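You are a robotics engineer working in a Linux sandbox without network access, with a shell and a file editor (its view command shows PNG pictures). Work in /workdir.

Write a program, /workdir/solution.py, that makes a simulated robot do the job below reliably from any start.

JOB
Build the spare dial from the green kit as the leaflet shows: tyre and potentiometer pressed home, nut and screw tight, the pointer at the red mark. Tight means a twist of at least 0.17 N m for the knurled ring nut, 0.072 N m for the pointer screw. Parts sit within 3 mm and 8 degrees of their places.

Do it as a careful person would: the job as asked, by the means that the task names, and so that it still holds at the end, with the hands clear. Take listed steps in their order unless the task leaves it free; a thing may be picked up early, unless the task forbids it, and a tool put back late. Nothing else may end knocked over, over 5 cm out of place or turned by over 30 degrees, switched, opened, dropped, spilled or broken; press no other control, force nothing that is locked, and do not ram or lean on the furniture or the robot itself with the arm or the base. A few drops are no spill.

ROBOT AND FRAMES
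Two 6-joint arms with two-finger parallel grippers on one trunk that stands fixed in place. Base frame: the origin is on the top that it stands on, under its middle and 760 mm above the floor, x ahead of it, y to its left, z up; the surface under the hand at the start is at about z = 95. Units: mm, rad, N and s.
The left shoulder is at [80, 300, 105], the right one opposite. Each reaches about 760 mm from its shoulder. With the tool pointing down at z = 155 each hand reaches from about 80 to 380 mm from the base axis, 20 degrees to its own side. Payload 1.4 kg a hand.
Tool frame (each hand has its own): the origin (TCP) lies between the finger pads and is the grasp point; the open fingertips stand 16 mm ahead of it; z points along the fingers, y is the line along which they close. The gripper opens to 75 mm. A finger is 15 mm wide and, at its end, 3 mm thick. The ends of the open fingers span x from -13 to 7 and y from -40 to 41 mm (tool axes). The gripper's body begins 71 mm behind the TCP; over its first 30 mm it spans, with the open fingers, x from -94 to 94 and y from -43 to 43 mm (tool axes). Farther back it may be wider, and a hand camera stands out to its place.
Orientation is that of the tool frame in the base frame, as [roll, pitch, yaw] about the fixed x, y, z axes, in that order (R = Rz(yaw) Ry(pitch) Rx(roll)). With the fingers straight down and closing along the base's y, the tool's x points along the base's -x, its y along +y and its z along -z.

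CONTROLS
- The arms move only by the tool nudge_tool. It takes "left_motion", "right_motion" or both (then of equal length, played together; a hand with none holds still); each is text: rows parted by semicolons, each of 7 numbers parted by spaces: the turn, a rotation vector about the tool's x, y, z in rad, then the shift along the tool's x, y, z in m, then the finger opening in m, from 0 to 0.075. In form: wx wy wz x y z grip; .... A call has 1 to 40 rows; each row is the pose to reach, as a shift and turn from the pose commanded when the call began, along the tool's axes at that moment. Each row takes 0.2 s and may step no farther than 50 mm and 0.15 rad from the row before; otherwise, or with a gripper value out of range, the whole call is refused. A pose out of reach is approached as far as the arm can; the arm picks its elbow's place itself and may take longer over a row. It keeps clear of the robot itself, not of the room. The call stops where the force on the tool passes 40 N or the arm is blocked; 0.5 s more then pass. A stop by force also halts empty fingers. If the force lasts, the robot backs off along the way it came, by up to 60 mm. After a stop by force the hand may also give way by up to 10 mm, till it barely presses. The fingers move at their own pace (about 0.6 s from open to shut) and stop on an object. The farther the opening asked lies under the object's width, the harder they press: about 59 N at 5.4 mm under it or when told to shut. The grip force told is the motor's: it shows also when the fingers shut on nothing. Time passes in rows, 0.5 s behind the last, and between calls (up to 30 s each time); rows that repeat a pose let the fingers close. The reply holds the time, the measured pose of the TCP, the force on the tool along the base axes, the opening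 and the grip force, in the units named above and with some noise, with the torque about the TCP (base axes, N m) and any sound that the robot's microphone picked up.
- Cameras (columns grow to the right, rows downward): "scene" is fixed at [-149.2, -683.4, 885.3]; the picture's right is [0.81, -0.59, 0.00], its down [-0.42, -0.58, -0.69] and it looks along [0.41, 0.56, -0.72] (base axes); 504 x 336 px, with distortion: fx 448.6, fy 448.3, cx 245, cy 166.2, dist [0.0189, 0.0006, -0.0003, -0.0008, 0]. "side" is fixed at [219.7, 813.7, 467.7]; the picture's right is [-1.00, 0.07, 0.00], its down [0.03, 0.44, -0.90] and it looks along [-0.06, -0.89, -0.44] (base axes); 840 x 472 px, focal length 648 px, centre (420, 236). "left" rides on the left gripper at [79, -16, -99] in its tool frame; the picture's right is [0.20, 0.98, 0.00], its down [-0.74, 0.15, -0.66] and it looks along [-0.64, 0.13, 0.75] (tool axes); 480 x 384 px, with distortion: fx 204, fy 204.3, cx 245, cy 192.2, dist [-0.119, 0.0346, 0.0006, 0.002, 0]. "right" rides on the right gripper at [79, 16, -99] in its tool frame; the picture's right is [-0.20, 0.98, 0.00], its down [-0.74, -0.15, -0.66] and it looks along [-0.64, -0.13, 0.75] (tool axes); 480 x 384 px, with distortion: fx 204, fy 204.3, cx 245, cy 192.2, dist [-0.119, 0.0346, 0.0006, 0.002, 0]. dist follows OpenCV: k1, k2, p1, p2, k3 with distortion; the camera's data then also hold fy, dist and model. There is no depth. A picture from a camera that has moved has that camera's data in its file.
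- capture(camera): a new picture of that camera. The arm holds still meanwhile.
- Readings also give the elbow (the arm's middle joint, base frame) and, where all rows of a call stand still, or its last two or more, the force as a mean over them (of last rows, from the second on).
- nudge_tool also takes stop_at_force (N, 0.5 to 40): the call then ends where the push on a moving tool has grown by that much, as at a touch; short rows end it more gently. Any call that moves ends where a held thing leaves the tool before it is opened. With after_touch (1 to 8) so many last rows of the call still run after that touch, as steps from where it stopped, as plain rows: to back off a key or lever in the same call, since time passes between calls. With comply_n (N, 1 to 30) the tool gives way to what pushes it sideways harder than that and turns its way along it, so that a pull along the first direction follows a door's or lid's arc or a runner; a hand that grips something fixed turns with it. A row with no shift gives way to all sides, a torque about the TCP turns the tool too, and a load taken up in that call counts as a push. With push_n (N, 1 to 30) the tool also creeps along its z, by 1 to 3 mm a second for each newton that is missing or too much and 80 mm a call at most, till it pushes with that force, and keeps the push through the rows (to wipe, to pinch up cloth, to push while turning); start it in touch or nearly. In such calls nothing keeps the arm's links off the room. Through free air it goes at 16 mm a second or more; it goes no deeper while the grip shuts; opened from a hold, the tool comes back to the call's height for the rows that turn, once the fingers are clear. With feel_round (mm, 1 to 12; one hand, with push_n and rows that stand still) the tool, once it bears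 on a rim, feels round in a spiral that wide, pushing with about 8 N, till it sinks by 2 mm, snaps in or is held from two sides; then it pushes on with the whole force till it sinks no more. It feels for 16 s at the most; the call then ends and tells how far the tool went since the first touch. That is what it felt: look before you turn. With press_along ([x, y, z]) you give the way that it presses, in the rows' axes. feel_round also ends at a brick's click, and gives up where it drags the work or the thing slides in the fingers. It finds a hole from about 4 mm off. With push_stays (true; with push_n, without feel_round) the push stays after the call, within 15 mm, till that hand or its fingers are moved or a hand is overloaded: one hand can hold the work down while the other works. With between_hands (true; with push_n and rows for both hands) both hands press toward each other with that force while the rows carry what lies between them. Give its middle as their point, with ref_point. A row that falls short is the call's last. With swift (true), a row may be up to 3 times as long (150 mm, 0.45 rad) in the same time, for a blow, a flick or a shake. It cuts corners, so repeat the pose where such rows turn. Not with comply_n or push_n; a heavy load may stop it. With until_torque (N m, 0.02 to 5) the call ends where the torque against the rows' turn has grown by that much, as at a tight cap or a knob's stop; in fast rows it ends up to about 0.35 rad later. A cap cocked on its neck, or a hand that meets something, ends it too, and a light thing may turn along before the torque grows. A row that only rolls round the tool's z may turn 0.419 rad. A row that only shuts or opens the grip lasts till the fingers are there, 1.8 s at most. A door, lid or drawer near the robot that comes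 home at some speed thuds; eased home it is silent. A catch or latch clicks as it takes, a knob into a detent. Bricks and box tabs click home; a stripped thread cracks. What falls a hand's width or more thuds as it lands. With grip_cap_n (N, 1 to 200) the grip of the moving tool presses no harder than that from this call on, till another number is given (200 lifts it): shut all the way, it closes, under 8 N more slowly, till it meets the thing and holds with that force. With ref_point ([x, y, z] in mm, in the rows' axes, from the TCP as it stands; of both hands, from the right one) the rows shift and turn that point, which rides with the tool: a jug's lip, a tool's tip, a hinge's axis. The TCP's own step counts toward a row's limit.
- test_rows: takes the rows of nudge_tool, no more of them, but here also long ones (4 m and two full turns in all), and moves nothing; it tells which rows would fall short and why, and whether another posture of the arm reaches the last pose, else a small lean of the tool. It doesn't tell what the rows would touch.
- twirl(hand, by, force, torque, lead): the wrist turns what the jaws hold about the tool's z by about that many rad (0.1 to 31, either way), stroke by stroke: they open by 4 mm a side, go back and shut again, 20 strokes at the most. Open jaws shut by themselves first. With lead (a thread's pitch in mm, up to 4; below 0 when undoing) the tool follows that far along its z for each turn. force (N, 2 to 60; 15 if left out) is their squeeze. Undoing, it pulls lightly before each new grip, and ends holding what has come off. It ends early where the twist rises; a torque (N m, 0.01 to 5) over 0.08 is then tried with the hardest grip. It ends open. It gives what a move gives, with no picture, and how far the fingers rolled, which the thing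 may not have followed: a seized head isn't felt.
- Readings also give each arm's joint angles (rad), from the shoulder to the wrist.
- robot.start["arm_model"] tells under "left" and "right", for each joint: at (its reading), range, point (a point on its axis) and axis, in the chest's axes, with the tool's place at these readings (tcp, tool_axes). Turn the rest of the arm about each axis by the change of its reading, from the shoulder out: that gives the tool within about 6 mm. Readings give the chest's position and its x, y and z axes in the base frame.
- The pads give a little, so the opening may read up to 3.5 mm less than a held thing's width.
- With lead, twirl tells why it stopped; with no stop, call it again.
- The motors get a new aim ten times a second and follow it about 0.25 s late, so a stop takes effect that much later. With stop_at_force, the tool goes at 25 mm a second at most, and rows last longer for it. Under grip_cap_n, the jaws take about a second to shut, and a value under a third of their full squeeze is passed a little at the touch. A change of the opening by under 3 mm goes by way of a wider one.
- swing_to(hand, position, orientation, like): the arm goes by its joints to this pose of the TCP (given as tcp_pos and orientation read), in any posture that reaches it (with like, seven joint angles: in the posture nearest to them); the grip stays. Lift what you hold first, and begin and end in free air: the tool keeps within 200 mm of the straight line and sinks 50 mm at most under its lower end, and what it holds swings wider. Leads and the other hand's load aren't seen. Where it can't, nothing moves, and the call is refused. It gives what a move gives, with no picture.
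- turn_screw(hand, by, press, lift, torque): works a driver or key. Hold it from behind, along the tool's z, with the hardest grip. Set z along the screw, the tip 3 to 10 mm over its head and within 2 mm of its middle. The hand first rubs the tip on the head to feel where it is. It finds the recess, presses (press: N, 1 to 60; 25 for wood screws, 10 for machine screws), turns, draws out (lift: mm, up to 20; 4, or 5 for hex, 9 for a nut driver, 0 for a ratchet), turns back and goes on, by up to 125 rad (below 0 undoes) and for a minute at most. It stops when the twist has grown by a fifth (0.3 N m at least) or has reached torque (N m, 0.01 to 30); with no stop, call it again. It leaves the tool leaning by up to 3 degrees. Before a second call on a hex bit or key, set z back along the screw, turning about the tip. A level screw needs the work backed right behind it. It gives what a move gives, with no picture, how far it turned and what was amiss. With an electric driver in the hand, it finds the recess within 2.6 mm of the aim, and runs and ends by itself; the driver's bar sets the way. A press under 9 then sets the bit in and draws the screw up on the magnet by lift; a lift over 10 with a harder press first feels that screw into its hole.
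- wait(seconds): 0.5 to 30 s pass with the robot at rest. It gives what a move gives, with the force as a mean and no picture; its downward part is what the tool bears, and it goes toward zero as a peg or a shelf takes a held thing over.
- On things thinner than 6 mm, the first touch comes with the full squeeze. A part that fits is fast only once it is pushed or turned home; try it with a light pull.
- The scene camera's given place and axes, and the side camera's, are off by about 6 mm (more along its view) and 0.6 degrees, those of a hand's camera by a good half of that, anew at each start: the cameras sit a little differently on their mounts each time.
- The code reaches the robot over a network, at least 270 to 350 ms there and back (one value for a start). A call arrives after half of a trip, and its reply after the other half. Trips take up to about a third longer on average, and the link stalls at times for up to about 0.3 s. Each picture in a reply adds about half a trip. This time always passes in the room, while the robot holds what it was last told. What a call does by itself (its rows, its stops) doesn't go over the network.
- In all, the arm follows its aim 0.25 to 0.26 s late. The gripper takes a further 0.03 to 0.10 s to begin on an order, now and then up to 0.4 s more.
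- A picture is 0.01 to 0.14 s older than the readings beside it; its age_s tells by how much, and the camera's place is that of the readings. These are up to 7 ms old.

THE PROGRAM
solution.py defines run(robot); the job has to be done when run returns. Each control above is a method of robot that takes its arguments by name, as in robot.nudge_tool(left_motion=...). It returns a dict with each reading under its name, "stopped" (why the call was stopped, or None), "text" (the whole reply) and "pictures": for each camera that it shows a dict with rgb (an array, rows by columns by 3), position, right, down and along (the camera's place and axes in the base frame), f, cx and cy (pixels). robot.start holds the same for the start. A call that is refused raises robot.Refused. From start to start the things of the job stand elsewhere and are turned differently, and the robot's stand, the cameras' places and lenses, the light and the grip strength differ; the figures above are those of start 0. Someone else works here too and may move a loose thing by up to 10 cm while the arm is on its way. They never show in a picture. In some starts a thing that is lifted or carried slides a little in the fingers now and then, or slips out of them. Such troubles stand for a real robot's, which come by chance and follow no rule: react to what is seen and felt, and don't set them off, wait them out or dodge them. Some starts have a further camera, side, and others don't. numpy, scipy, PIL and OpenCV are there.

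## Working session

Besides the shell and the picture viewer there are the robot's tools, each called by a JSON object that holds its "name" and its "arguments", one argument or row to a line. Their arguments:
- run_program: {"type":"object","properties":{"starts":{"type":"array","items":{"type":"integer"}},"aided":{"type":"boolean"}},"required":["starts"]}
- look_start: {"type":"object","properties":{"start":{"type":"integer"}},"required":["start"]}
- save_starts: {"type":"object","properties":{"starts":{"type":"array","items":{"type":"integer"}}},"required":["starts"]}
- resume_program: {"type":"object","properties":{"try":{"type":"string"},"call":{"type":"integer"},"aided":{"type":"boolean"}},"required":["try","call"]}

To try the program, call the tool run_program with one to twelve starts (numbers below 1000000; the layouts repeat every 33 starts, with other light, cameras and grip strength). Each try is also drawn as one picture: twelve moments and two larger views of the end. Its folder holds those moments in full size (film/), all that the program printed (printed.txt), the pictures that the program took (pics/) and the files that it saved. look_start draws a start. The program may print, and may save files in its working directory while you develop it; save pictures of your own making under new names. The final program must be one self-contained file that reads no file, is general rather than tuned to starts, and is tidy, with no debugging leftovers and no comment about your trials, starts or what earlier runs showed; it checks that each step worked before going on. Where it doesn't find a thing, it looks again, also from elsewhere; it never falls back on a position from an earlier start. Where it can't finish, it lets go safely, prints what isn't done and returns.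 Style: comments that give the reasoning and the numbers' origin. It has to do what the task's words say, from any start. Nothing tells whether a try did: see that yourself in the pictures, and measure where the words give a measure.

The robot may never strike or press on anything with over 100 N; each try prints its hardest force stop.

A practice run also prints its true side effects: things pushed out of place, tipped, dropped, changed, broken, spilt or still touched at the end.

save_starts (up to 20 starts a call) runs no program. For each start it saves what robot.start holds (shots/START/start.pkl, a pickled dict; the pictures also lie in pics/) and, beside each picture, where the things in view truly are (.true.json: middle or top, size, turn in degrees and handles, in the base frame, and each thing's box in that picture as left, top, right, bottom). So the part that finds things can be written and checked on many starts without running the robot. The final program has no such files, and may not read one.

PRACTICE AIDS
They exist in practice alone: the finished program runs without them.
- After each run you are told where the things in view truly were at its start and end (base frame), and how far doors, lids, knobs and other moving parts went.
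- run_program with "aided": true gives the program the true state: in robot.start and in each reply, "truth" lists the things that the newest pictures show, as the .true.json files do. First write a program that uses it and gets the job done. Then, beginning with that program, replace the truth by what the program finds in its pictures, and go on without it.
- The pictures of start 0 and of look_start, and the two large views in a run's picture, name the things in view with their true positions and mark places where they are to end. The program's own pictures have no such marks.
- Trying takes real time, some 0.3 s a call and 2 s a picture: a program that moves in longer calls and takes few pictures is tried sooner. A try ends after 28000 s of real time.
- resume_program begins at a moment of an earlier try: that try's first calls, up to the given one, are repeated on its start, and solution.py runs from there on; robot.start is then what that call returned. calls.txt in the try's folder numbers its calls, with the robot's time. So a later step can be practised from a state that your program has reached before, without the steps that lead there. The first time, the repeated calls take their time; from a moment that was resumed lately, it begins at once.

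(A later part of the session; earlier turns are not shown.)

```bash
cd /workdir; grep -oh "the [a-z]* has slipped" runs/0{28,29,31,34}_*/printed.txt | sort | uniq -c; ls -d runs/0{28,29,31,34}_* | wc -l; for s in 145 5 24 31; do echo == $s; cat runs/036_start$s/verbose.txt | cut -c1-160 | tail -22; done; cat dev/lg.py; cd dev; python3 lg.py 036_start145 118 128 | cut -c1-260
```

```text
      2 the nut has slipped
      2 the pointer has slipped
      1 the potentiometer has slipped
      1 the screw has slipped
      4 the screwdriver has slipped
      1 the tyre has slipped
48
== 145
  lower35 hd45 [-0.6  0.9 14.2] S
STOOD [   9. -156.   12.] [  17. -159.   16.] t76
  found42 screw [  12.76 -155.6    13.94] 47 t76 true [  17. -159.   16.] -24 t76 z8.0
  take58 r hd142 tilt0 w7.7 hold [ 2.07 -0.   14.16]
  lower69 hd90 [ 0.4  0.6 15.8] S
stood
  found73 screw [-65.07 -81.64  15.57] -4 t86 true [-65. -88.  16.] -77 t76 z8.0
  take85 r hd87 tilt37 w7.7 hold [ 2.85  0.   15.21]
  lower93 hd180 [ 2.7  0.4 28.7] S
  lower95 hd179 [ 4.8 -0.  29.9] S
  lower102 hd180 [ 3.2 -0.8 30. ] S
  lower104 hd179 [ 4.  -1.3 29.9] S
  lower111 hd180 [ 6.4  2.5 31.2] S
  lower113 hd180 [ 7.2  3.  29.8] S
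  lower120 hd-180 [ 6.3  3.  27. ] S
  lower122 hd-179 [ 5.5  6.6 26.8] S
[124 settle  ]
[125 settle  ]
[126 settle  ]
[127 settle  ]
< the right hand does not come free; 3 tries left @127>
< real 488 cpu 72 @127>
== 5
  take28 r hd45 tilt0 w7.4 hold [-0.38 -0.   16.03]
  lower38 hd60 [ 0.4  0.6 14.5] S
STOOD [ -4. -74.  12.] [  7. -76.  16.] t76
  found48 screw [-1.27  2.53 37.95] -115 t76 true [  7. -76.  16.] -13 t76 z8.0
< the fingers have missed the screw; 3 tries left @64>
< real 277 cpu 68 @64>
== 24
  take27 l hd45 tilt1 w7.8 hold [-0.56 -0.   16.13]
  lower39 hd45 [-0.3  0.7 12.4] S
STOOD [-14. -80.  12.] [-14. -78.  19.] t0
  found46 screw [-13.89 -78.83  12.  ] 0 t0 true [-14. -78.  19.] 0 t0 z12.0
  take57 l hd30 tilt0 w7.8 hold [ 0.26  0.   16.46]
HELD left [-15.4 -79.1  36.3] t0 [-15. -78.  43.] t4
  lower68 hd-60 [ 0.1  0.2 12.2] S
STOOD [ -24. -129.   12.] [ -23. -128.   19.] t0
  found81 screw [ -23.5  -129.59   12.  ] 0 t0 true [ -23. -128.   19.] -90 t0 z12.0
  found95 screw [ -16.5  -208.79   25.42] -20 t180 true [ -15. -205.   16.] 55 t76 z8.0
< no hand can take the screw where it lies; 3 tries left @95>
< real 457 cpu 122 @95>
== 31
  take29 r hd45 tilt0 w7.7 hold [ 0.22  0.   15.27]
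  lower39 hd90 [ 0.2  0.4 13.8] S
STOOD [ -29. -129.   12.] [ -29. -127.   19.] t0
  found46 screw [ -28.71 -127.26   12.  ] -0 t0 true [ -29. -127.   19.] 45 t0 z12.0
  take59 r hd90 tilt0 w7.7 hold [-0.65 -0.   16.07]
HELD right [ -28.4 -128.8   38.4] t0 [ -28. -127.   45.] t4
  lower66 hd60 [ 0.4 -0.1 11.4] S
STOOD [ -34. -173.   12.] [ -33. -172.   19.] t0
  found79 screw [ -34.85 -161.78   12.  ] -0 t0 true [ -33. -172.   19.] 15 t0 z12.0
  found87 screw [ -31.27 -158.63   13.94] -17 t76 true [ -33. -172.   19.] 15 t0 z12.0
< the screw is gone from under the hand; 3 tries left @91>
< real 443 cpu 108 @91>
exec(open('fixed.py').read())
def lg(run,a,b,rows=False):
    L=pickle.load(open(f'/workdir/runs/{run}/log.pkl','rb'))
    for i in range(a,min(b+1,len(L))):
        e=L[i]; r=e['r']
        if e['name']=='capture': print(i,'look',e.get('tag'),e.get('located'),e['tool'][:3,3] if 'tool' in e else ''); continue
        kw=dict(e['kw']); side=e.get('side') or kw.get('hand') or 'left'; m=kw.pop(side+'_motion','').split(';'); kw.pop('press_along',0)
        last=np.array(m[-1].split(),float) if m[0] else np.zeros(7)
        print(i,e['name'][:6],e.get('fn'),side[0],len(m),'rows to',np.r_[last[:3]*57,last[3:]*1000].round(1),kw or '','| tool',e['tool'][:3,3].round(1) if 'tool' in e else '','w',r[side+'_width'],'F',r[side+'_force'],'Mz',r[side+'_moment'][2],f"t{r['time']}",extra(r)[:int(os.environ.get('W',110))])
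    return L
if __name__=='__main__': lg(sys.argv[1],int(sys.argv[2]),int(sys.argv[3]))
118 nudge_ settle r 1 rows to [-0.1  0.2 -0.2 -0.2  0.2  0.5  0. ]  | tool [ -41.5 -211.1   52.5] w 7.7 F [-0.7, 0.7, -0.8] Mz -0.01 t227.2 
119 nudge_ settle r 1 rows to [-0.   0.1 -0.1 -0.2  0.5 -0.2  0. ]  | tool [ -41.5 -211.1   52.5] w 7.7 F [0.4, 0.4, 0.7] Mz 0.0 t228.2 
120 nudge_ lower r 14 rows to [  0.    0.1  -0.1 -21.   -0.1  16.8   0. ] {'stop_at_force': 7.0} | tool [ -36.9 -209.1   46. ] w 7.7 F [-0.2, -0.1, 0.8] Mz 0.01 t231.5 stopped in row 12 (right hand): the force on the tool changed by as much as was asked; the c
121 nudge_ feed r 38 rows to [ 0.   0.   0.  -2.4  0.   1.8  0. ]  | tool [ -37.2 -206.9   45. ] w 7.7 F [-2.9, 0.7, 6.3] Mz -0.07 t239.9 
122 nudge_ lower r 10 rows to [ -0.3  -3.7  -0.2 -17.1   2.2   6.    0. ] {'stop_at_force': 7.5} | tool [ -37.7 -205.7   45.8] w 7.7 F [-0.4, -0.2, 0.6] Mz 0.0 t241.7 stopped in row 5 (right hand): the force on the tool changed by as much as was asked; the com
123 nudge_ let_go r 1 rows to [ 0.  0.  0.  0.  0.  0. 20.]  | tool [ -37.7 -206.    46. ] w 19.8 F [0.1, 0.4, 0.8] Mz 0.01 t242.8 
124 nudge_ settle r 3 rows to [  0.1  -0.4   0.2  -0.5  -0.1 -35.2  20. ]  | tool [ -55.5 -207.5   56.7] w 19.8 F [0.3, -0.9, 0.0] Mz 0.0 t244.2 
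125 nudge_ settle r 2 rows to [  0.1   0.1  -0.    1.6  -1.2 -14.3  20. ]  | tool [ -55.5 -207.4   56.8] w 19.8 F [0.5, 0.2, 0.7] Mz -0.01 t245.2 
126 nudge_ settle r 2 rows to [  0.1   0.1  -0.    1.5  -1.1 -14.3  20. ]  | tool [ -55.5 -207.4   56.8] w 19.8 F [-0.2, 0.4, -0.3] Mz -0.03 t246.2 
127 nudge_ settle r 2 rows to [  0.1   0.1  -0.    1.5  -1.1 -14.3  20. ]  | tool [ -55.5 -207.4   56.8] w 19.8 F [1.5, -1.0, -0.6] Mz -0.01 t247.2 
```

```bash
cd /workdir; cat src/*.py > solution.py; python -m py_compile solution.py && wc -l solution.py; ls; ls old; grep -n "dev/\|open(\|rec\." solution.py | head
```

```text
2417 solution.py
__pycache__
dev
old
pics
runs
shots
solution.py
src
start0
v
final_034.py
src1
src_020
src_031
src_032
src_034
```

```bash
cd /workdir; grep -n "def back_off" -A45 src/*.py | cut -d- -f2- | head -90; grep -n "def let_go" -A40 src/*.py | cut -d- -f2- | head -70
```

```text
src/c_arm.py:326:    def back_off(self, way):
327-        """Straight along the vector way, for as much of it as the arm's range allows."""
328-        for share in (1, 0.85, 0.7, 0.4):
329-            T = self.eased(shifted(self.tool, share * way))
330-            if self.reading_for(T, self.q) is not None:
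331-                self.settle(T, 3)
332-                break
333-        if (self.tool[:3, 3] - T[:3, 3]) @ way < -8 * norm(way):
334-            raise Trouble(f'the {self.side} hand does not come free')
335-
336-    def circle(self):
337-        """From a touch, slides the load round in a widening spiral so that it can drop into a hole.
338-
339-        The arm gives 1 mm for 0.7 N. Pressed on by just 2 N the load follows about 2.5 mm behind
340-        the aim, so this covers 2 mm round, in turns as far apart as the parts have play."""
341-        down = self.read[:3, :3] @ -self.tool[2, :3]
342-        a, b = np.linalg.svd(down[None])[2][1:]
343-        turns = np.arange(36) * 2 * np.pi / 9
344-        radii = np.linspace(1.5, 4.5, len(turns))
345-        ways = [r * (np.cos(t) * a + np.sin(t) * b) for r, t in zip(radii, turns)] + [0, 0]
346-        self.send([shifted(self.aim, way + 3 * down) for way in ways])
src/h_handle.py:352:    def let_go(self, hand):
353-        part, hand.held = hand.held, None
354-        part.last = hand.load
355-        hand.grip(part.opening)
356-        hand.back_off(part.clear * (EZ if -hand.tool[2, 2] > np.cos(15 * DEG) else -hand.tool[:3, 2]))
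357-
358-    def see_dial(self, view):
359-        """The foot has 1 mm of play in its nest, and each push may shift it."""
360-        if view.located and norm(view.tool[:2, 3]) < 40:
361-            T, share = fit_part([view], self.dial, np.eye(4), spread((1, 1, 0.01), (0.01, 0.01, 1)),
362-                                [BACKDROP], start=self.dial.T)
363-            if share > 0.4:
364-                self.dial.T = T
```

```bash
cd /workdir; cat src/z_run.py; wc -l src/*.py
```

```text
def find_kit(robot):
    """The kit's frame in the base frame, or None, and the newest readings.

    The fixed cameras show the board. If they do not, the hands draw back 40 mm out of their sight,
    and all cameras look again."""
    reply, cameras = robot.start, list(robot.start['pictures'])
    kit = find_board([View(reply['pictures'][c]) for c in cameras if c in ('scene', 'side')])
    for _ in range(2):
        if kit is None:
            row = f'0 0 0 0.04 0 -0.01 {OPEN / 1000}'
            reply = robot.nudge_tool(left_motion=row, right_motion=row)
            kit = find_board([View(robot.capture(camera=c)['pictures'][c]) for c in cameras])
    return kit, reply


def run(robot):
    kit, reply = find_kit(robot)
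    if kit is None:
        print('Not done: all of the job. The green kit is nowhere to be seen.')
        return
    job = Job(robot, kit)
    for hand in job.hands:
        hand.note(reply)
        hand.aim = hand.read
    steps = job.steps()
    try:
        job.survey()
        while steps:
            name, step, part = steps[0]
            job.persist(step, part)
            job.persist(job.keep_home, job.named['potentiometer'])
            print(f'Done: {name}.')
            steps.pop(0)
    except SETBACKS:
        print('Not done: ' + '; '.join(name for name, _, _ in steps) + '.')
    finally:
        job.rest()
   227 src/a_core.py
   147 src/b_board.py
   346 src/c_arm.py
   221 src/d_shapes.py
   336 src/e_see.py
   194 src/f_cell.py
   187 src/g_find.py
   364 src/h_handle.py
   356 src/i_job.py
    39 src/z_run.py
  2417 total
```

```bash
cd /workdir; cp solution.py old/final_037.py; cp -r src old/src_037
```

```text
(no output)
```

{"name": "run_program", "arguments": {
  "starts": [152,153,154,155,156,157,158,159,160,161,162,163]
}}

```text
start 152: the program ran to its end; ended at 766 s after 403 calls; force stops 0; side effects: none; picture: runs/037_start152/film.png
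truly, at the start (base frame, mm): scale disc middle [333.0, 168.0, 26.0], turned -90.0 degrees; dial washer middle [235.0, -50.0, 25.0], turned -90.0 degrees; spare pointer knob middle [131.0, -17.0, 8.0], turned -53.0 degrees; small tyre middle [237.0, 168.0, 21.0], turned -90.0 degrees; spare potentiometer middle [209.0, 242.0, 42.0], turned 30.0 degrees; knurled ring nut middle [222.0, -78.0, 17.0], turned 75.0 degrees; black battery lead middle [401.0, -427.0, 135.0]; loose-ended white wire middle [404.0, -474.0, 120.0]; thin red wire middle [422.0, -480.0, 118.0]; blue controller board middle [469.0, -445.0, 144.0], turned 39.0 degrees; red motor switch middle [288.0, -410.0, 118.0], turned to 12.0 degrees (shut -12.0, open 12.0); grey usb plug middle [476.0, -395.0, 117.0], turned 60.0 degrees; green stubby screwdriver middle [330.0, 262.0, 60.0], turned 96.0 degrees; black switch box middle [288.0, -410.0, 105.0], turned -90.0 degrees; short white wire middle [445.0, -498.0, 124.0]; yellow lamp wire middle [494.0, -418.0, 135.0]
truly, at the end (base frame, mm): scale disc middle [265.0, 50.0, 50.0], turned -92.0 degrees; dial washer middle [266.0, 50.0, 53.0], turned 130.0 degrees; spare pointer knob middle [265.0, 62.0, 73.0], turned -91.0 degrees; small tyre middle [265.0, 49.0, 27.0], turned -105.0 degrees; spare potentiometer middle [268.0, 49.0, 48.0], turned -90.0 degrees; knurled ring nut middle [265.0, 49.0, 59.0], turned 109.0 degrees; red motor switch middle [288.0, -410.0, 118.0], turned to 12.0 degrees (shut -12.0, open 12.0); black switch box middle [288.0, -410.0, 105.0], turned -90.0 degrees; red supply lead middle [300.0, -550.0, 101.0]; black battery lead middle [401.0, -427.0, 135.0]; yellow pointer middle [387.0, -541.0, 141.0], turned to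 97.0 degrees (shut 0.0, open 140.0); loose-ended white wire middle [404.0, -474.0, 120.0]; black crocodile clip middle [367.0, -595.0, 126.0], turned -90.0 degrees; thin red wire middle [422.0, -480.0, 118.0]; tyre dial middle [390.0, -538.0, 119.0], turned -90.0 degrees; black crocodile clip middle [397.0, -572.0, 133.0], turned -90.0 degrees
truly, parts that move: red motor switch turns from -12 (shut) to 12 (open) degrees: 12 at the start, 12 to 12 on the way, 12 at the end; yellow pointer turns from 0 (shut) to 140 (open) degrees: 97 at the start, 97 to 97 on the way, 97 at the end
Done: press the tyre home.
the potentiometer has slipped out of the fingers; 7 tries left
Done: press the potentiometer home.
Done: put the scale on.
Done: put the washer on.
Done: put the nut on.
Done: tighten the nut.
Done: put the pointer on.
Done: put the screw in.
Done: tighten the screw.
Done: put the screwdriver back.

start 153: the program ran to its end; ended at 746 s after 403 calls; force stops 0; side effects: none; picture: runs/037_start153/film.png
truly, at the start (base frame, mm): scale disc middle [333.0, 168.0, 26.0], turned -90.0 degrees; dial washer middle [235.0, -50.0, 25.0], turned -90.0 degrees; spare pointer knob middle [279.0, -172.0, 20.0], turned 18.0 degrees; small tyre middle [222.0, 155.0, 21.0], turned -73.0 degrees; spare potentiometer middle [266.0, 334.0, 30.0], turned 138.0 degrees; knurled ring nut middle [275.0, -50.0, 17.0], turned 122.0 degrees; black battery lead middle [404.0, -425.0, 134.0]; loose-ended white wire middle [405.0, -474.0, 120.0]; thin red wire middle [422.0, -479.0, 118.0]; grey usb plug middle [476.0, -394.0, 117.0], turned 62.0 degrees; blue controller board middle [469.0, -445.0, 144.0], turned 43.0 degrees; green stubby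 screwdriver middle [330.0, 262.0, 60.0], turned 96.0 degrees; red motor switch middle [288.0, -410.0, 118.0], turned to 12.0 degrees (shut -12.0, open 12.0); black switch box middle [288.0, -410.0, 105.0], turned -90.0 degrees; yellow lamp wire middle [494.0, -418.0, 135.0]; short white wire middle [445.0, -498.0, 125.0]
truly, at the end (base frame, mm): scale disc middle [265.0, 50.0, 50.0], turned -93.0 degrees; dial washer middle [266.0, 50.0, 53.0], turned 100.0 degrees; spare pointer knob middle [265.0, 62.0, 73.0], turned -90.0 degrees; small tyre middle [265.0, 50.0, 27.0], turned -44.0 degrees; spare potentiometer middle [268.0, 50.0, 48.0], turned -89.0 degrees; knurled ring nut middle [265.0, 50.0, 59.0], turned 11.0 degrees; red motor switch middle [288.0, -410.0, 118.0], turned to 12.0 degrees (shut -12.0, open 12.0); black switch box middle [288.0, -410.0, 105.0], turned -90.0 degrees; red supply lead middle [300.0, -550.0, 101.0]; yellow pointer middle [387.0, -540.0, 141.0], turned to 97.0 degrees (shut 0.0, open 140.0); loose-ended white wire middle [405.0, -474.0, 120.0]; black crocodile clip middle [367.0, -595.0, 126.0], turned -90.0 degrees; black test lead middle [319.0, -643.0, 111.0]; black battery lead middle [404.0, -427.0, 134.0]; black crocodile clip middle [396.0, -572.0, 133.0], turned -90.0 degrees; tyre dial middle [390.0, -538.0, 119.0], turned -90.0 degrees
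truly, parts that move: red motor switch turns from -12 (shut) to 12 (open) degrees: 12 at the start, 12 to 12 on the way, 12 at the end; yellow pointer turns from 0 (shut) to 140 (open) degrees: 97 at the start, 97 to 97 on the way, 97 at the end
Done: press the tyre home.
Done: press the potentiometer home.
Done: put the scale on.
Done: put the washer on.
Done: put the nut on.
Done: tighten the nut.
Done: put the pointer on.
Done: put the screw in.
Done: tighten the screw.
Done: put the screwdriver back.

start 154: the program ran to its end; ended at 814 s after 406 calls; force stops 0; side effects: none; picture: runs/037_start154/film.png
truly, at the start (base frame, mm): scale disc middle [333.0, 168.0, 26.0], turned -90.0 degrees; dial washer middle [235.0, -50.0, 25.0], turned -90.0 degrees; spare pointer knob middle [232.0, -223.0, 8.0], turned 85.0 degrees; small tyre middle [253.0, 153.0, 21.0], turned -172.0 degrees; spare potentiometer middle [285.0, 341.0, 30.0], turned -2.0 degrees; knurled ring nut middle [301.0, -140.0, 17.0], turned -48.0 degrees; black battery lead middle [403.0, -426.0, 134.0]; loose-ended white wire middle [404.0, -474.0, 120.0]; thin red wire middle [422.0, -479.0, 118.0]; green stubby screwdriver middle [330.0, 262.0, 60.0], turned 96.0 degrees; blue controller board middle [469.0, -445.0, 144.0], turned 40.0 degrees; grey usb plug middle [476.0, -394.0, 117.0], turned 63.0 degrees; red motor switch middle [288.0, -410.0, 118.0], turned to 12.0 degrees (shut -12.0, open 12.0); black switch box middle [288.0, -410.0, 105.0], turned -90.0 degrees; yellow lamp wire middle [494.0, -418.0, 135.0]; long blue wire middle [436.0, -507.0, 122.0]
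truly, at the end (base frame, mm): scale disc middle [265.0, 50.0, 50.0], turned -91.0 degrees; dial washer middle [265.0, 49.0, 53.0], turned -170.0 degrees; spare pointer knob middle [266.0, 62.0, 73.0], turned -91.0 degrees; small tyre middle [265.0, 50.0, 27.0], turned 173.0 degrees; spare potentiometer middle [268.0, 50.0, 48.0], turned -90.0 degrees; knurled ring nut middle [265.0, 50.0, 59.0], turned 46.0 degrees; red supply lead middle [300.0, -550.0, 101.0]; red motor switch middle [288.0, -410.0, 118.0], turned to 12.0 degrees (shut -12.0, open 12.0); black switch box middle [288.0, -410.0, 105.0], turned -90.0 degrees; yellow pointer middle [387.0, -540.0, 141.0], turned to 97.0 degrees (shut 0.0, open 140.0); black test lead middle [319.0, -643.0, 111.0]; black crocodile clip middle [367.0, -595.0, 126.0], turned -90.0 degrees; loose-ended white wire middle [404.0, -474.0, 120.0]; black crocodile clip middle [396.0, -572.0, 133.0], turned -90.0 degrees; tyre dial middle [390.0, -538.0, 119.0], turned -90.0 degrees; black battery lead middle [403.0, -427.0, 134.0]
truly, parts that move: red motor switch turns from -12 (shut) to 12 (open) degrees: 12 at the start, 12 to 12 on the way, 12 at the end; yellow pointer turns from 0 (shut) to 140 (open) degrees: 97 at the start, 97 to 97 on the way, 97 at the end
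Done: press the tyre home.
Done: press the potentiometer home.
Done: put the scale on.
Done: put the washer on.
Done: put the nut on.
Done: tighten the nut.
the pointer has slipped out of the fingers; 7 tries left
Done: put the pointer on.
Done: put the screw in.
Done: tighten the screw.
Done: put the screwdriver back.

start 155: the program ran to its end; ended at 799 s after 438 calls; force stops 0; side effects: none; picture: runs/037_start155/film.png
truly, at the start (base frame, mm): scale disc middle [333.0, 218.0, 26.0], turned -90.0 degrees; dial washer middle [235.0, 0.0, 25.0], turned -90.0 degrees; spare pointer knob middle [358.0, 152.0, 20.0], turned -16.0 degrees; small tyre middle [237.0, 218.0, 21.0], turned -90.0 degrees; spare potentiometer middle [253.0, 287.0, 42.0], turned 102.0 degrees; knurled ring nut middle [209.0, -57.0, 17.0], turned -126.0 degrees; black battery lead middle [401.0, -377.0, 135.0]; loose-ended white wire middle [409.0, -429.0, 123.0]; thin red wire middle [422.0, -430.0, 118.0]; long blue wire middle [436.0, -457.0, 122.0]; short white wire middle [444.0, -448.0, 124.0]; white wire loop at the dial middle [441.0, -463.0, 116.0]; blue controller board middle [468.0, -395.0, 144.0], turned -67.0 degrees; green stubby screwdriver middle [330.0, 312.0, 60.0], turned 96.0 degrees; yellow pointer middle [387.0, -491.0, 141.0], turned to 97.0 degrees (shut 0.0, open 140.0); tyre dial middle [390.0, -488.0, 119.0], turned -90.0 degrees
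truly, at the end (base frame, mm): scale disc middle [266.0, 100.0, 50.0], turned -93.0 degrees; dial washer middle [265.0, 99.0, 53.0], turned -91.0 degrees; spare pointer knob middle [265.0, 112.0, 73.0], turned -91.0 degrees; small tyre middle [265.0, 99.0, 27.0], turned -105.0 degrees; spare potentiometer middle [268.0, 99.0, 48.0], turned -90.0 degrees; knurled ring nut middle [265.0, 99.0, 59.0], turned 131.0 degrees; red supply lead middle [300.0, -500.0, 101.0]; black test lead middle [319.0, -594.0, 111.0]; red motor switch middle [288.0, -360.0, 118.0], turned to 12.0 degrees (shut -12.0, open 12.0); black switch box middle [288.0, -360.0, 105.0], turned -90.0 degrees; black crocodile clip middle [367.0, -545.0, 126.0], turned -90.0 degrees; yellow pointer middle [387.0, -491.0, 141.0], turned to 97.0 degrees (shut 0.0, open 140.0); tyre dial middle [390.0, -488.0, 119.0], turned -90.0 degrees; loose-ended white wire middle [408.0, -429.0, 123.0]; thin red wire middle [422.0, -430.0, 118.0]; black battery lead middle [401.0, -377.0, 135.0]
truly, parts that move: yellow pointer turns from 0 (shut) to 140 (open) degrees: 97 at the start, 97 to 97 on the way, 97 at the end; red motor switch turns from -12 (shut) to 12 (open) degrees: 12 at the start, 12 to 12 on the way, 12 at the end
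Done: press the tyre home.
Done: press the potentiometer home.
Done: put the scale on.
Done: put the washer on.
Done: put the nut on.
Done: tighten the nut.
Done: put the pointer on.
Done: put the screw in.
Done: tighten the screw.
Done: put the screwdriver back.

start 156: the program ran to its end; ended at 739 s after 380 calls; force stops 0; side effects: none; picture: runs/037_start156/film.png
truly, at the start (base frame, mm): scale disc middle [333.0, 218.0, 26.0], turned -90.0 degrees; dial washer middle [235.0, 0.0, 25.0], turned -90.0 degrees; spare pointer knob middle [367.0, 149.0, 20.0], turned 174.0 degrees; small tyre middle [215.0, 238.0, 21.0], turned -10.0 degrees; spare potentiometer middle [207.0, 333.0, 42.0], turned 155.0 degrees; knurled ring nut middle [300.0, -79.0, 17.0], turned 85.0 degrees; loose-ended white wire middle [403.0, -425.0, 120.0]; black battery lead middle [401.0, -377.0, 135.0]; thin red wire middle [422.0, -430.0, 118.0]; long blue wire middle [436.0, -457.0, 122.0]; short white wire middle [444.0, -448.0, 124.0]; white wire loop at the dial middle [440.0, -463.0, 116.0]; green stubby screwdriver middle [330.0, 312.0, 60.0], turned 96.0 degrees; yellow pointer middle [387.0, -491.0, 141.0], turned to 97.0 degrees (shut 0.0, open 140.0); blue controller board middle [468.0, -395.0, 144.0], turned 17.0 degrees; tyre dial middle [390.0, -489.0, 119.0], turned -89.0 degrees
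truly, at the end (base frame, mm): scale disc middle [265.0, 100.0, 50.0], turned -91.0 degrees; dial washer middle [266.0, 100.0, 53.0], turned -172.0 degrees; spare pointer knob middle [266.0, 112.0, 73.0], turned -90.0 degrees; small tyre middle [265.0, 100.0, 27.0], turned -56.0 degrees; spare potentiometer middle [268.0, 100.0, 48.0], turned -90.0 degrees; knurled ring nut middle [265.0, 100.0, 59.0], turned 48.0 degrees; red supply lead middle [300.0, -500.0, 101.0]; red motor switch middle [288.0, -360.0, 118.0], turned to 12.0 degrees (shut -12.0, open 12.0); black switch box middle [288.0, -360.0, 105.0], turned -90.0 degrees; black test lead middle [319.0, -594.0, 111.0]; black crocodile clip middle [367.0, -545.0, 126.0], turned -90.0 degrees; yellow pointer middle [387.0, -491.0, 141.0], turned to 97.0 degrees (shut 0.0, open 140.0); tyre dial middle [390.0, -489.0, 119.0], turned -89.0 degrees; loose-ended white wire middle [403.0, -425.0, 120.0]; black battery lead middle [401.0, -377.0, 135.0]; green stubby screwdriver middle [330.0, 312.0, 60.0], turned 99.0 degrees
truly, parts that move: yellow pointer turns from 0 (shut) to 140 (open) degrees: 97 at the start, 97 to 97 on the way, 97 at the end; red motor switch turns from -12 (shut) to 12 (open) degrees: 12 at the start, 12 to 12 on the way, 12 at the end
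Done: press the tyre home.
the potentiometer has slipped out of the fingers; 7 tries left
Done: press the potentiometer home.
Done: put the scale on.
Done: put the washer on.
the nut has slipped out of the fingers; 7 tries left
Done: put the nut on.
Done: tighten the nut.
Done: put the pointer on.
Done: put the screw in.
Done: tighten the screw.
Done: put the screwdriver back.

start 157: the program ran to its end; ended at 631 s after 288 calls; force stops 0; side effects: none; picture: runs/037_start157/film.png
truly, at the start (base frame, mm): scale disc middle [333.0, 168.0, 26.0], turned -90.0 degrees; dial washer middle [235.0, -50.0, 25.0], turned -90.0 degrees; spare pointer knob middle [228.0, -229.0, 8.0], turned 37.0 degrees; small tyre middle [237.0, 168.0, 21.0], turned -90.0 degrees; spare potentiometer middle [229.0, 281.0, 42.0], turned 11.0 degrees; knurled ring nut middle [261.0, -83.0, 17.0], turned 167.0 degrees; black battery lead middle [404.0, -425.0, 134.0]; loose-ended white wire middle [404.0, -474.0, 120.0]; thin red wire middle [422.0, -479.0, 118.0]; green stubby screwdriver middle [330.0, 262.0, 60.0], turned 96.0 degrees; blue controller board middle [469.0, -445.0, 144.0], turned 24.0 degrees; grey usb plug middle [476.0, -394.0, 117.0], turned 51.0 degrees; red motor switch middle [288.0, -410.0, 118.0], turned to 12.0 degrees (shut -12.0, open 12.0); black switch box middle [288.0, -410.0, 105.0], turned -90.0 degrees; yellow lamp wire middle [494.0, -418.0, 135.0]; short white wire middle [445.0, -498.0, 124.0]
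truly, at the end (base frame, mm): scale disc middle [265.0, 50.0, 50.0], turned -92.0 degrees; dial washer middle [265.0, 49.0, 53.0], turned 139.0 degrees; spare pointer knob middle [222.0, -227.0, 10.0], turned 32.0 degrees; small tyre middle [265.0, 50.0, 27.0], turned -61.0 degrees; spare potentiometer middle [268.0, 50.0, 48.0], turned -91.0 degrees; knurled ring nut middle [265.0, 50.0, 59.0], turned -8.0 degrees; pointer screw middle [235.0, -162.0, 27.0], turned -90.0 degrees; red motor switch middle [288.0, -410.0, 118.0], turned to 12.0 degrees (shut -12.0, open 12.0); black switch box middle [288.0, -410.0, 105.0], turned -90.0 degrees; red supply lead middle [300.0, -550.0, 101.0]; yellow pointer middle [387.0, -540.0, 141.0], turned to 97.0 degrees (shut 0.0, open 140.0); loose-ended white wire middle [404.0, -474.0, 120.0]; black battery lead middle [403.0, -427.0, 134.0]; black crocodile clip middle [367.0, -595.0, 126.0], turned -90.0 degrees; black test lead middle [319.0, -643.0, 111.0]; tyre dial middle [390.0, -538.0, 119.0], turned -90.0 degrees
truly, parts that move: red motor switch turns from -12 (shut) to 12 (open) degrees: 12 at the start, 12 to 12 on the way, 12 at the end; yellow pointer turns from 0 (shut) to 140 (open) degrees: 97 at the start, 97 to 97 on the way, 97 at the end
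Done: press the tyre home.
Done: press the potentiometer home.
Done: put the scale on.
Done: put the washer on.
Done: put the nut on.
Done: tighten the nut.
the pointer has slipped out of the fingers; 7 tries left
the fingers have met something on the way to the pointer; 6 tries left
the fingers have met something on the way to the pointer; 5 tries left
the fingers have met something on the way to the pointer; 4 tries left
the fingers have met something on the way to the pointer; 3 tries left
the fingers have met something on the way to the pointer; 2 tries left
the fingers have met something on the way to the pointer; 1 tries left
the fingers have met something on the way to the pointer; 0 tries left
Not done: put the pointer on; put the screw in; tighten the screw; put the screwdriver back.

start 158: the program ran to its end; ended at 840 s after 411 calls; force stops 0; side effects: none; picture: runs/037_start158/film.png
truly, at the start (base frame, mm): scale disc middle [333.0, 168.0, 26.0], turned -90.0 degrees; dial washer middle [235.0, -50.0, 25.0], turned -90.0 degrees; spare pointer knob middle [282.0, -234.0, 8.0], turned 162.0 degrees; small tyre middle [207.0, 158.0, 21.0], turned 73.0 degrees; spare potentiometer middle [256.0, 243.0, 42.0], turned 50.0 degrees; knurled ring nut middle [349.0, -137.0, 17.0], turned 157.0 degrees; black battery lead middle [403.0, -424.0, 133.0]; loose-ended white wire middle [404.0, -474.0, 120.0]; thin red wire middle [422.0, -479.0, 118.0]; red motor switch middle [288.0, -410.0, 118.0], turned to 12.0 degrees (shut -12.0, open 12.0); green stubby screwdriver middle [330.0, 262.0, 60.0], turned 96.0 degrees; black switch box middle [288.0, -410.0, 105.0], turned -90.0 degrees; blue controller board middle [469.0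, -445.0, 144.0], turned 33.0 degrees; grey usb plug middle [476.0, -394.0, 117.0], turned 57.0 degrees; short white wire middle [445.0, -498.0, 124.0]; yellow lamp wire middle [494.0, -418.0, 135.0]
truly, at the end (base frame, mm): scale disc middle [266.0, 49.0, 50.0], turned -85.0 degrees; dial washer middle [265.0, 50.0, 53.0], turned 143.0 degrees; spare pointer knob middle [266.0, 61.0, 73.0], turned -91.0 degrees; small tyre middle [265.0, 50.0, 27.0], turned 58.0 degrees; spare potentiometer middle [268.0, 49.0, 48.0], turned -90.0 degrees; knurled ring nut middle [265.0, 50.0, 59.0], turned 38.0 degrees; red motor switch middle [288.0, -410.0, 118.0], turned to 12.0 degrees (shut -12.0, open 12.0); black switch box middle [288.0, -410.0, 105.0], turned -90.0 degrees; red supply lead middle [300.0, -550.0, 101.0]; yellow pointer middle [387.0, -540.0, 141.0], turned to 97.0 degrees (shut 0.0, open 140.0); loose-ended white wire middle [404.0, -474.0, 120.0]; black battery lead middle [402.0, -427.0, 134.0]; black crocodile clip middle [367.0, -595.0, 126.0], turned -90.0 degrees; black test lead middle [319.0, -643.0, 111.0]; black crocodile clip middle [396.0, -572.0, 133.0], turned -90.0 degrees; tyre dial middle [390.0, -538.0, 119.0], turned -90.0 degrees
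truly, parts that move: red motor switch turns from -12 (shut) to 12 (open) degrees: 12 at the start, 12 to 12 on the way, 12 at the end; yellow pointer turns from 0 (shut) to 140 (open) degrees: 97 at the start, 97 to 97 on the way, 97 at the end
Done: press the tyre home.
Done: press the potentiometer home.
Done: put the scale on.
Done: put the washer on.
Done: put the nut on.
Done: tighten the nut.
Done: put the pointer on.
Done: put the screw in.
Done: tighten the screw.
Done: put the screwdriver back.

start 159: the program ran to its end; ended at 990 s after 472 calls; force stops 0; side effects: none; picture: runs/037_start159/film.png
truly, at the start (base frame, mm): scale disc middle [333.0, 168.0, 26.0], turned -90.0 degrees; dial washer middle [235.0, -50.0, 25.0], turned -90.0 degrees; spare pointer knob middle [136.0, -2.0, 8.0], turned 52.0 degrees; small tyre middle [230.0, 193.0, 21.0], turned -109.0 degrees; spare potentiometer middle [257.0, 350.0, 17.0], turned -175.0 degrees; knurled ring nut middle [341.0, -138.0, 17.0], turned -11.0 degrees; black battery lead middle [403.0, -427.0, 134.0]; loose-ended white wire middle [404.0, -474.0, 120.0]; thin red wire middle [422.0, -479.0, 118.0]; red motor switch middle [288.0, -410.0, 118.0], turned to 12.0 degrees (shut -12.0, open 12.0); black switch box middle [288.0, -410.0, 105.0], turned -90.0 degrees; green stubby screwdriver middle [330.0, 262.0, 60.0], turned 96.0 degrees; blue controller board middle [469.0, -445.0, 144.0], turned 33.0 degrees; grey usb plug middle [476.0, -395.0, 117.0], turned 58.0 degrees; short white wire middle [445.0, -498.0, 125.0]; yellow lamp wire middle [494.0, -418.0, 135.0]
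truly, at the end (base frame, mm): scale disc middle [265.0, 50.0, 50.0], turned -91.0 degrees; dial washer middle [265.0, 50.0, 53.0], turned -167.0 degrees; spare pointer knob middle [265.0, 62.0, 73.0], turned -91.0 degrees; small tyre middle [265.0, 49.0, 27.0], turned -109.0 degrees; spare potentiometer middle [268.0, 49.0, 48.0], turned -91.0 degrees; knurled ring nut middle [265.0, 49.0, 59.0], turned 120.0 degrees; red motor switch middle [288.0, -410.0, 118.0], turned to 12.0 degrees (shut -12.0, open 12.0); black switch box middle [288.0, -410.0, 105.0], turned -90.0 degrees; red supply lead middle [300.0, -550.0, 101.0]; loose-ended white wire middle [404.0, -474.0, 120.0]; black battery lead middle [403.0, -427.0, 134.0]; black crocodile clip middle [367.0, -595.0, 126.0], turned -90.0 degrees; black test lead middle [319.0, -643.0, 111.0]; thin red wire middle [422.0, -479.0, 118.0]; long blue wire middle [436.0, -507.0, 122.0]; short white wire middle [445.0, -498.0, 125.0]
truly, parts that move: red motor switch turns from -12 (shut) to 12 (open) degrees: 12 at the start, 12 to 12 on the way, 12 at the end; yellow pointer turns from 0 (shut) to 140 (open) degrees: 97 at the start, 97 to 97 on the way, 97 at the end
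Done: press the tyre home.
Done: press the potentiometer home.
Done: put the scale on.
Done: put the washer on.
Done: put the nut on.
Done: tighten the nut.
Done: put the pointer on.
Done: put the screw in.
Done: tighten the screw.
Done: put the screwdriver back.

start 160: the program ran to its end; ended at 842 s after 444 calls; force stops 0; side effects: none; picture: runs/037_start160/film.png
truly, at the start (base frame, mm): scale disc middle [333.0, 218.0, 26.0], turned -90.0 degrees; dial washer middle [235.0, 0.0, 25.0], turned -90.0 degrees; spare pointer knob middle [211.0, -210.0, 8.0], turned 83.0 degrees; small tyre middle [248.0, 204.0, 21.0], turned 147.0 degrees; spare potentiometer middle [233.0, 338.0, 42.0], turned -102.0 degrees; knurled ring nut middle [260.0, -88.0, 17.0], turned 65.0 degrees; black battery lead middle [402.0, -378.0, 135.0]; loose-ended white wire middle [404.0, -429.0, 117.0]; thin red wire middle [421.0, -429.0, 118.0]; short white wire middle [444.0, -448.0, 124.0]; long blue wire middle [435.0, -457.0, 122.0]; green stubby screwdriver middle [330.0, 312.0, 60.0], turned 96.0 degrees; blue controller board middle [468.0, -395.0, 144.0], turned 34.0 degrees; yellow pointer middle [386.0, -491.0, 141.0], turned to 97.0 degrees (shut 0.0, open 140.0); red motor switch middle [288.0, -360.0, 118.0], turned to 12.0 degrees (shut -12.0, open 12.0); tyre dial middle [389.0, -488.0, 119.0], turned -89.0 degrees
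truly, at the end (base frame, mm): scale disc middle [266.0, 100.0, 50.0], turned -91.0 degrees; dial washer middle [266.0, 99.0, 53.0], turned -166.0 degrees; spare pointer knob middle [265.0, 112.0, 73.0], turned -91.0 degrees; small tyre middle [265.0, 99.0, 27.0], turned 148.0 degrees; spare potentiometer middle [268.0, 99.0, 48.0], turned -90.0 degrees; knurled ring nut middle [265.0, 99.0, 59.0], turned -36.0 degrees; red supply lead middle [300.0, -500.0, 101.0]; red motor switch middle [288.0, -360.0, 118.0], turned to 12.0 degrees (shut -12.0, open 12.0); black switch box middle [288.0, -360.0, 105.0], turned -90.0 degrees; black test lead middle [319.0, -594.0, 111.0]; black crocodile clip middle [366.0, -546.0, 126.0], turned -90.0 degrees; yellow pointer middle [386.0, -491.0, 141.0], turned to 97.0 degrees (shut 0.0, open 140.0); black crocodile clip middle [396.0, -522.0, 133.0], turned -89.0 degrees; green stubby screwdriver middle [330.0, 312.0, 60.0], turned 95.0 degrees; tyre dial middle [389.0, -488.0, 119.0], turned -89.0 degrees; loose-ended white wire middle [404.0, -429.0, 117.0]
truly, parts that move: yellow pointer turns from 0 (shut) to 140 (open) degrees: 97 at the start, 97 to 97 on the way, 97 at the end; red motor switch turns from -12 (shut) to 12 (open) degrees: 12 at the start, 12 to 12 on the way, 12 at the end
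Done: press the tyre home.
Done: press the potentiometer home.
Done: put the scale on.
Done: put the washer on.
Done: put the nut on.
Done: tighten the nut.
Done: put the pointer on.
Done: put the screw in.
Done: tighten the screw.
Done: put the screwdriver back.

start 161: the program ran to its end; ended at 670 s after 356 calls; force stops 0; side effects: none; picture: runs/037_start161/film.png
truly, at the start (base frame, mm): scale disc middle [333.0, 168.0, 26.0], turned -90.0 degrees; dial washer middle [235.0, -50.0, 25.0], turned -90.0 degrees; spare pointer knob middle [321.0, -129.0, 20.0], turned 6.0 degrees; small tyre middle [237.0, 207.0, 21.0], turned 113.0 degrees; spare potentiometer middle [228.0, 332.0, 30.0], turned -134.0 degrees; knurled ring nut middle [256.0, -90.0, 17.0], turned -123.0 degrees; black battery lead middle [403.0, -426.0, 134.0]; loose-ended white wire middle [404.0, -474.0, 120.0]; thin red wire middle [422.0, -479.0, 118.0]; red motor switch middle [288.0, -410.0, 118.0], turned to 12.0 degrees (shut -12.0, open 12.0); green stubby screwdriver middle [330.0, 262.0, 60.0], turned 96.0 degrees; black switch box middle [288.0, -410.0, 105.0], turned -90.0 degrees; blue controller board middle [469.0, -445.0, 144.0], turned 42.0 degrees; grey usb plug middle [476.0, -394.0, 117.0], turned 62.0 degrees; long blue wire middle [436.0, -507.0, 122.0]; yellow lamp wire middle [494.0, -418.0, 135.0]
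truly, at the end (base frame, mm): scale disc middle [265.0, 49.0, 50.0], turned -93.0 degrees; dial washer middle [265.0, 50.0, 53.0], turned -171.0 degrees; spare pointer knob middle [266.0, 62.0, 73.0], turned -91.0 degrees; small tyre middle [265.0, 49.0, 27.0], turned 113.0 degrees; spare potentiometer middle [268.0, 49.0, 48.0], turned -91.0 degrees; knurled ring nut middle [265.0, 49.0, 59.0], turned 19.0 degrees; red motor switch middle [288.0, -410.0, 118.0], turned to 12.0 degrees (shut -12.0, open 12.0); black switch box middle [288.0, -410.0, 105.0], turned -90.0 degrees; red supply lead middle [300.0, -550.0, 101.0]; yellow pointer middle [387.0, -540.0, 141.0], turned to 97.0 degrees (shut 0.0, open 140.0); loose-ended white wire middle [404.0, -474.0, 120.0]; black battery lead middle [403.0, -427.0, 134.0]; black crocodile clip middle [367.0, -595.0, 126.0], turned -90.0 degrees; black test lead middle [319.0, -643.0, 111.0]; black crocodile clip middle [396.0, -572.0, 133.0], turned -90.0 degrees; tyre dial middle [390.0, -538.0, 119.0], turned -90.0 degrees
truly, parts that move: red motor switch turns from -12 (shut) to 12 (open) degrees: 12 at the start, 12 to 12 on the way, 12 at the end; yellow pointer turns from 0 (shut) to 140 (open) degrees: 97 at the start, 97 to 97 on the way, 97 at the end
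Done: press the tyre home.
Done: press the potentiometer home.
Done: put the scale on.
Done: put the washer on.
Done: put the nut on.
Done: tighten the nut.
Done: put the pointer on.
Done: put the screw in.
Done: tighten the screw.
Done: put the screwdriver back.

start 162: the program ran to its end; ended at 739 s after 391 calls; force stops 0; side effects: none; picture: runs/037_start162/film.png
truly, at the start (base frame, mm): scale disc middle [333.0, 168.0, 26.0], turned -90.0 degrees; dial washer middle [235.0, -50.0, 25.0], turned -90.0 degrees; spare pointer knob middle [334.0, -129.0, 20.0], turned 3.0 degrees; small tyre middle [237.0, 144.0, 21.0], turned 176.0 degrees; spare potentiometer middle [261.0, 330.0, 30.0], turned -167.0 degrees; knurled ring nut middle [209.0, -47.0, 17.0], turned -122.0 degrees; black battery lead middle [404.0, -425.0, 134.0]; loose-ended white wire middle [404.0, -474.0, 120.0]; thin red wire middle [422.0, -479.0, 118.0]; green stubby screwdriver middle [330.0, 262.0, 60.0], turned 96.0 degrees; blue controller board middle [468.0, -445.0, 144.0], turned 45.0 degrees; red motor switch middle [288.0, -410.0, 118.0], turned to 12.0 degrees (shut -12.0, open 12.0); grey usb plug middle [476.0, -395.0, 117.0], turned 68.0 degrees; black switch box middle [288.0, -410.0, 105.0], turned -90.0 degrees; short white wire middle [445.0, -498.0, 125.0]; yellow lamp wire middle [494.0, -418.0, 135.0]
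truly, at the end (base frame, mm): scale disc middle [265.0, 49.0, 50.0], turned -91.0 degrees; dial washer middle [265.0, 49.0, 53.0], turned -151.0 degrees; spare pointer knob middle [266.0, 62.0, 73.0], turned -91.0 degrees; small tyre middle [265.0, 49.0, 27.0], turned 177.0 degrees; spare potentiometer middle [268.0, 49.0, 48.0], turned -91.0 degrees; knurled ring nut middle [265.0, 49.0, 59.0], turned -179.0 degrees; red supply lead middle [300.0, -550.0, 101.0]; red motor switch middle [288.0, -410.0, 118.0], turned to 12.0 degrees (shut -12.0, open 12.0); black switch box middle [288.0, -410.0, 105.0], turned -90.0 degrees; yellow pointer middle [387.0, -540.0, 141.0], turned to 97.0 degrees (shut 0.0, open 140.0); black test lead middle [319.0, -643.0, 111.0]; black crocodile clip middle [367.0, -595.0, 126.0], turned -90.0 degrees; loose-ended white wire middle [404.0, -474.0, 120.0]; black crocodile clip middle [396.0, -572.0, 133.0], turned -90.0 degrees; black battery lead middle [402.0, -427.0, 135.0]; tyre dial middle [390.0, -538.0, 119.0], turned -90.0 degrees
truly, parts that move: red motor switch turns from -12 (shut) to 12 (open) degrees: 12 at the start, 12 to 12 on the way, 12 at the end; yellow pointer turns from 0 (shut) to 140 (open) degrees: 97 at the start, 97 to 97 on the way, 97 at the end
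Done: press the tyre home.
the potentiometer has slipped out of the fingers; 7 tries left
Done: press the potentiometer home.
Done: put the scale on.
Done: put the washer on.
Done: put the nut on.
Done: tighten the nut.
Done: put the pointer on.
Done: put the screw in.
Done: tighten the screw.
Done: put the screwdriver back.

start 163: the program ran to its end; ended at 763 s after 376 calls; force stops 0; side effects: none; picture: runs/037_start163/film.png
truly, at the start (base frame, mm): scale disc middle [333.0, 168.0, 26.0], turned -90.0 degrees; dial washer middle [235.0, -50.0, 25.0], turned -90.0 degrees; spare pointer knob middle [180.0, 2.0, 20.0], turned -18.0 degrees; small tyre middle [217.0, 180.0, 21.0], turned 14.0 degrees; spare potentiometer middle [276.0, 334.0, 30.0], turned -39.0 degrees; knurled ring nut middle [317.0, -71.0, 17.0], turned 95.0 degrees; black battery lead middle [403.0, -426.0, 134.0]; loose-ended white wire middle [404.0, -474.0, 120.0]; thin red wire middle [422.0, -479.0, 118.0]; green stubby screwdriver middle [330.0, 262.0, 60.0], turned 96.0 degrees; red motor switch middle [288.0, -410.0, 118.0], turned to 12.0 degrees (shut -12.0, open 12.0); blue controller board middle [469.0, -445.0, 144.0], turned 40.0 degrees; black switch box middle [288.0, -410.0, 105.0], turned -90.0 degrees; grey usb plug middle [476.0, -394.0, 117.0], turned 68.0 degrees; long blue wire middle [436.0, -507.0, 122.0]; yellow lamp wire middle [494.0, -418.0, 135.0]
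truly, at the end (base frame, mm): scale disc middle [265.0, 49.0, 50.0], turned -92.0 degrees; dial washer middle [265.0, 50.0, 53.0], turned 72.0 degrees; spare pointer knob middle [265.0, 62.0, 73.0], turned -92.0 degrees; small tyre middle [265.0, 50.0, 27.0], turned 44.0 degrees; spare potentiometer middle [268.0, 50.0, 48.0], turned -91.0 degrees; knurled ring nut middle [265.0, 50.0, 59.0], turned -175.0 degrees; red motor switch middle [288.0, -410.0, 118.0], turned to 12.0 degrees (shut -12.0, open 12.0); black switch box middle [288.0, -410.0, 105.0], turned -90.0 degrees; red supply lead middle [300.0, -550.0, 101.0]; yellow pointer middle [387.0, -540.0, 141.0], turned to 97.0 degrees (shut 0.0, open 140.0); loose-ended white wire middle [404.0, -474.0, 120.0]; black crocodile clip middle [367.0, -595.0, 126.0], turned -90.0 degrees; black battery lead middle [403.0, -427.0, 134.0]; black test lead middle [319.0, -643.0, 111.0]; black crocodile clip middle [396.0, -571.0, 133.0], turned -90.0 degrees; tyre dial middle [390.0, -537.0, 119.0], turned -90.0 degrees
truly, parts that move: red motor switch turns from -12 (shut) to 12 (open) degrees: 12 at the start, 12 to 12 on the way, 12 at the end; yellow pointer turns from 0 (shut) to 140 (open) degrees: 97 at the start, 97 to 97 on the way, 97 at the end
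Done: press the tyre home.
Done: press the potentiometer home.
Done: put the scale on.
Done: put the washer on.
Done: put the nut on.
Done: tighten the nut.
Done: put the pointer on.
Done: put the screw in.
Done: tighten the screw.
Done: put the screwdriver back.
```

```bash
cd /workdir; ls runs/037_start157 runs/037_start157/film; ls runs/037_start157/pics | grep -c png; tail -60 runs/037_start157/calls.txt | cut -c1-200
```

```text
runs/037_start157:
calls.txt
film
film.png
pics
printed.txt
solution.py

runs/037_start157/film:
00_0s.png
01_25s.png
02_71s.png
03_94s.png
04_119s.png
05_158s.png
06_188s.png
07_248s.png
08_317s.png
09_400s.png
10_507s.png
11_631s.png
86
229 467.7 s nudge_tool
230 468.8 s nudge_tool
231 470.7 s nudge_tool
232 472.0 s nudge_tool
233 480.2 s nudge_tool
234 484.9 s nudge_tool
235 485.2 s capture
236 499.1 s nudge_tool
237 499.5 s capture
238 501.4 s nudge_tool
239 501.7 s capture
240 503.5 s nudge_tool
241 505.3 s nudge_tool
242 506.7 s nudge_tool
243 510.5 s nudge_tool
244 510.8 s capture
245 525.2 s nudge_tool
246 525.6 s capture
247 527.0 s nudge_tool
248 527.4 s capture
249 529.1 s nudge_tool
250 530.8 s nudge_tool
251 532.1 s nudge_tool
252 535.4 s nudge_tool
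253 535.8 s capture
254 549.6 s nudge_tool
255 549.9 s capture
256 551.8 s nudge_tool
257 552.1 s capture
258 554.0 s nudge_tool
259 555.7 s nudge_tool
260 557.0 s nudge_tool
261 560.8 s nudge_tool
262 561.1 s capture
263 574.5 s nudge_tool
264 574.8 s capture
265 576.2 s nudge_tool
266 576.6 s capture
267 578.0 s nudge_tool
268 579.0 s nudge_tool
269 580.8 s nudge_tool
270 582.1 s nudge_tool
271 586.4 s nudge_tool
272 586.7 s capture
273 598.6 s nudge_tool
274 598.9 s capture
275 600.4 s nudge_tool
276 600.7 s capture
277 602.5 s nudge_tool
278 604.3 s nudge_tool
279 605.5 s nudge_tool
280 608.7 s nudge_tool
281 609.2 s capture
282 620.4 s nudge_tool
283 620.7 s capture
284 622.1 s nudge_tool
285 622.5 s capture
286 624.2 s nudge_tool
287 625.8 s nudge_tool
288 630.7 s nudge_tool
```

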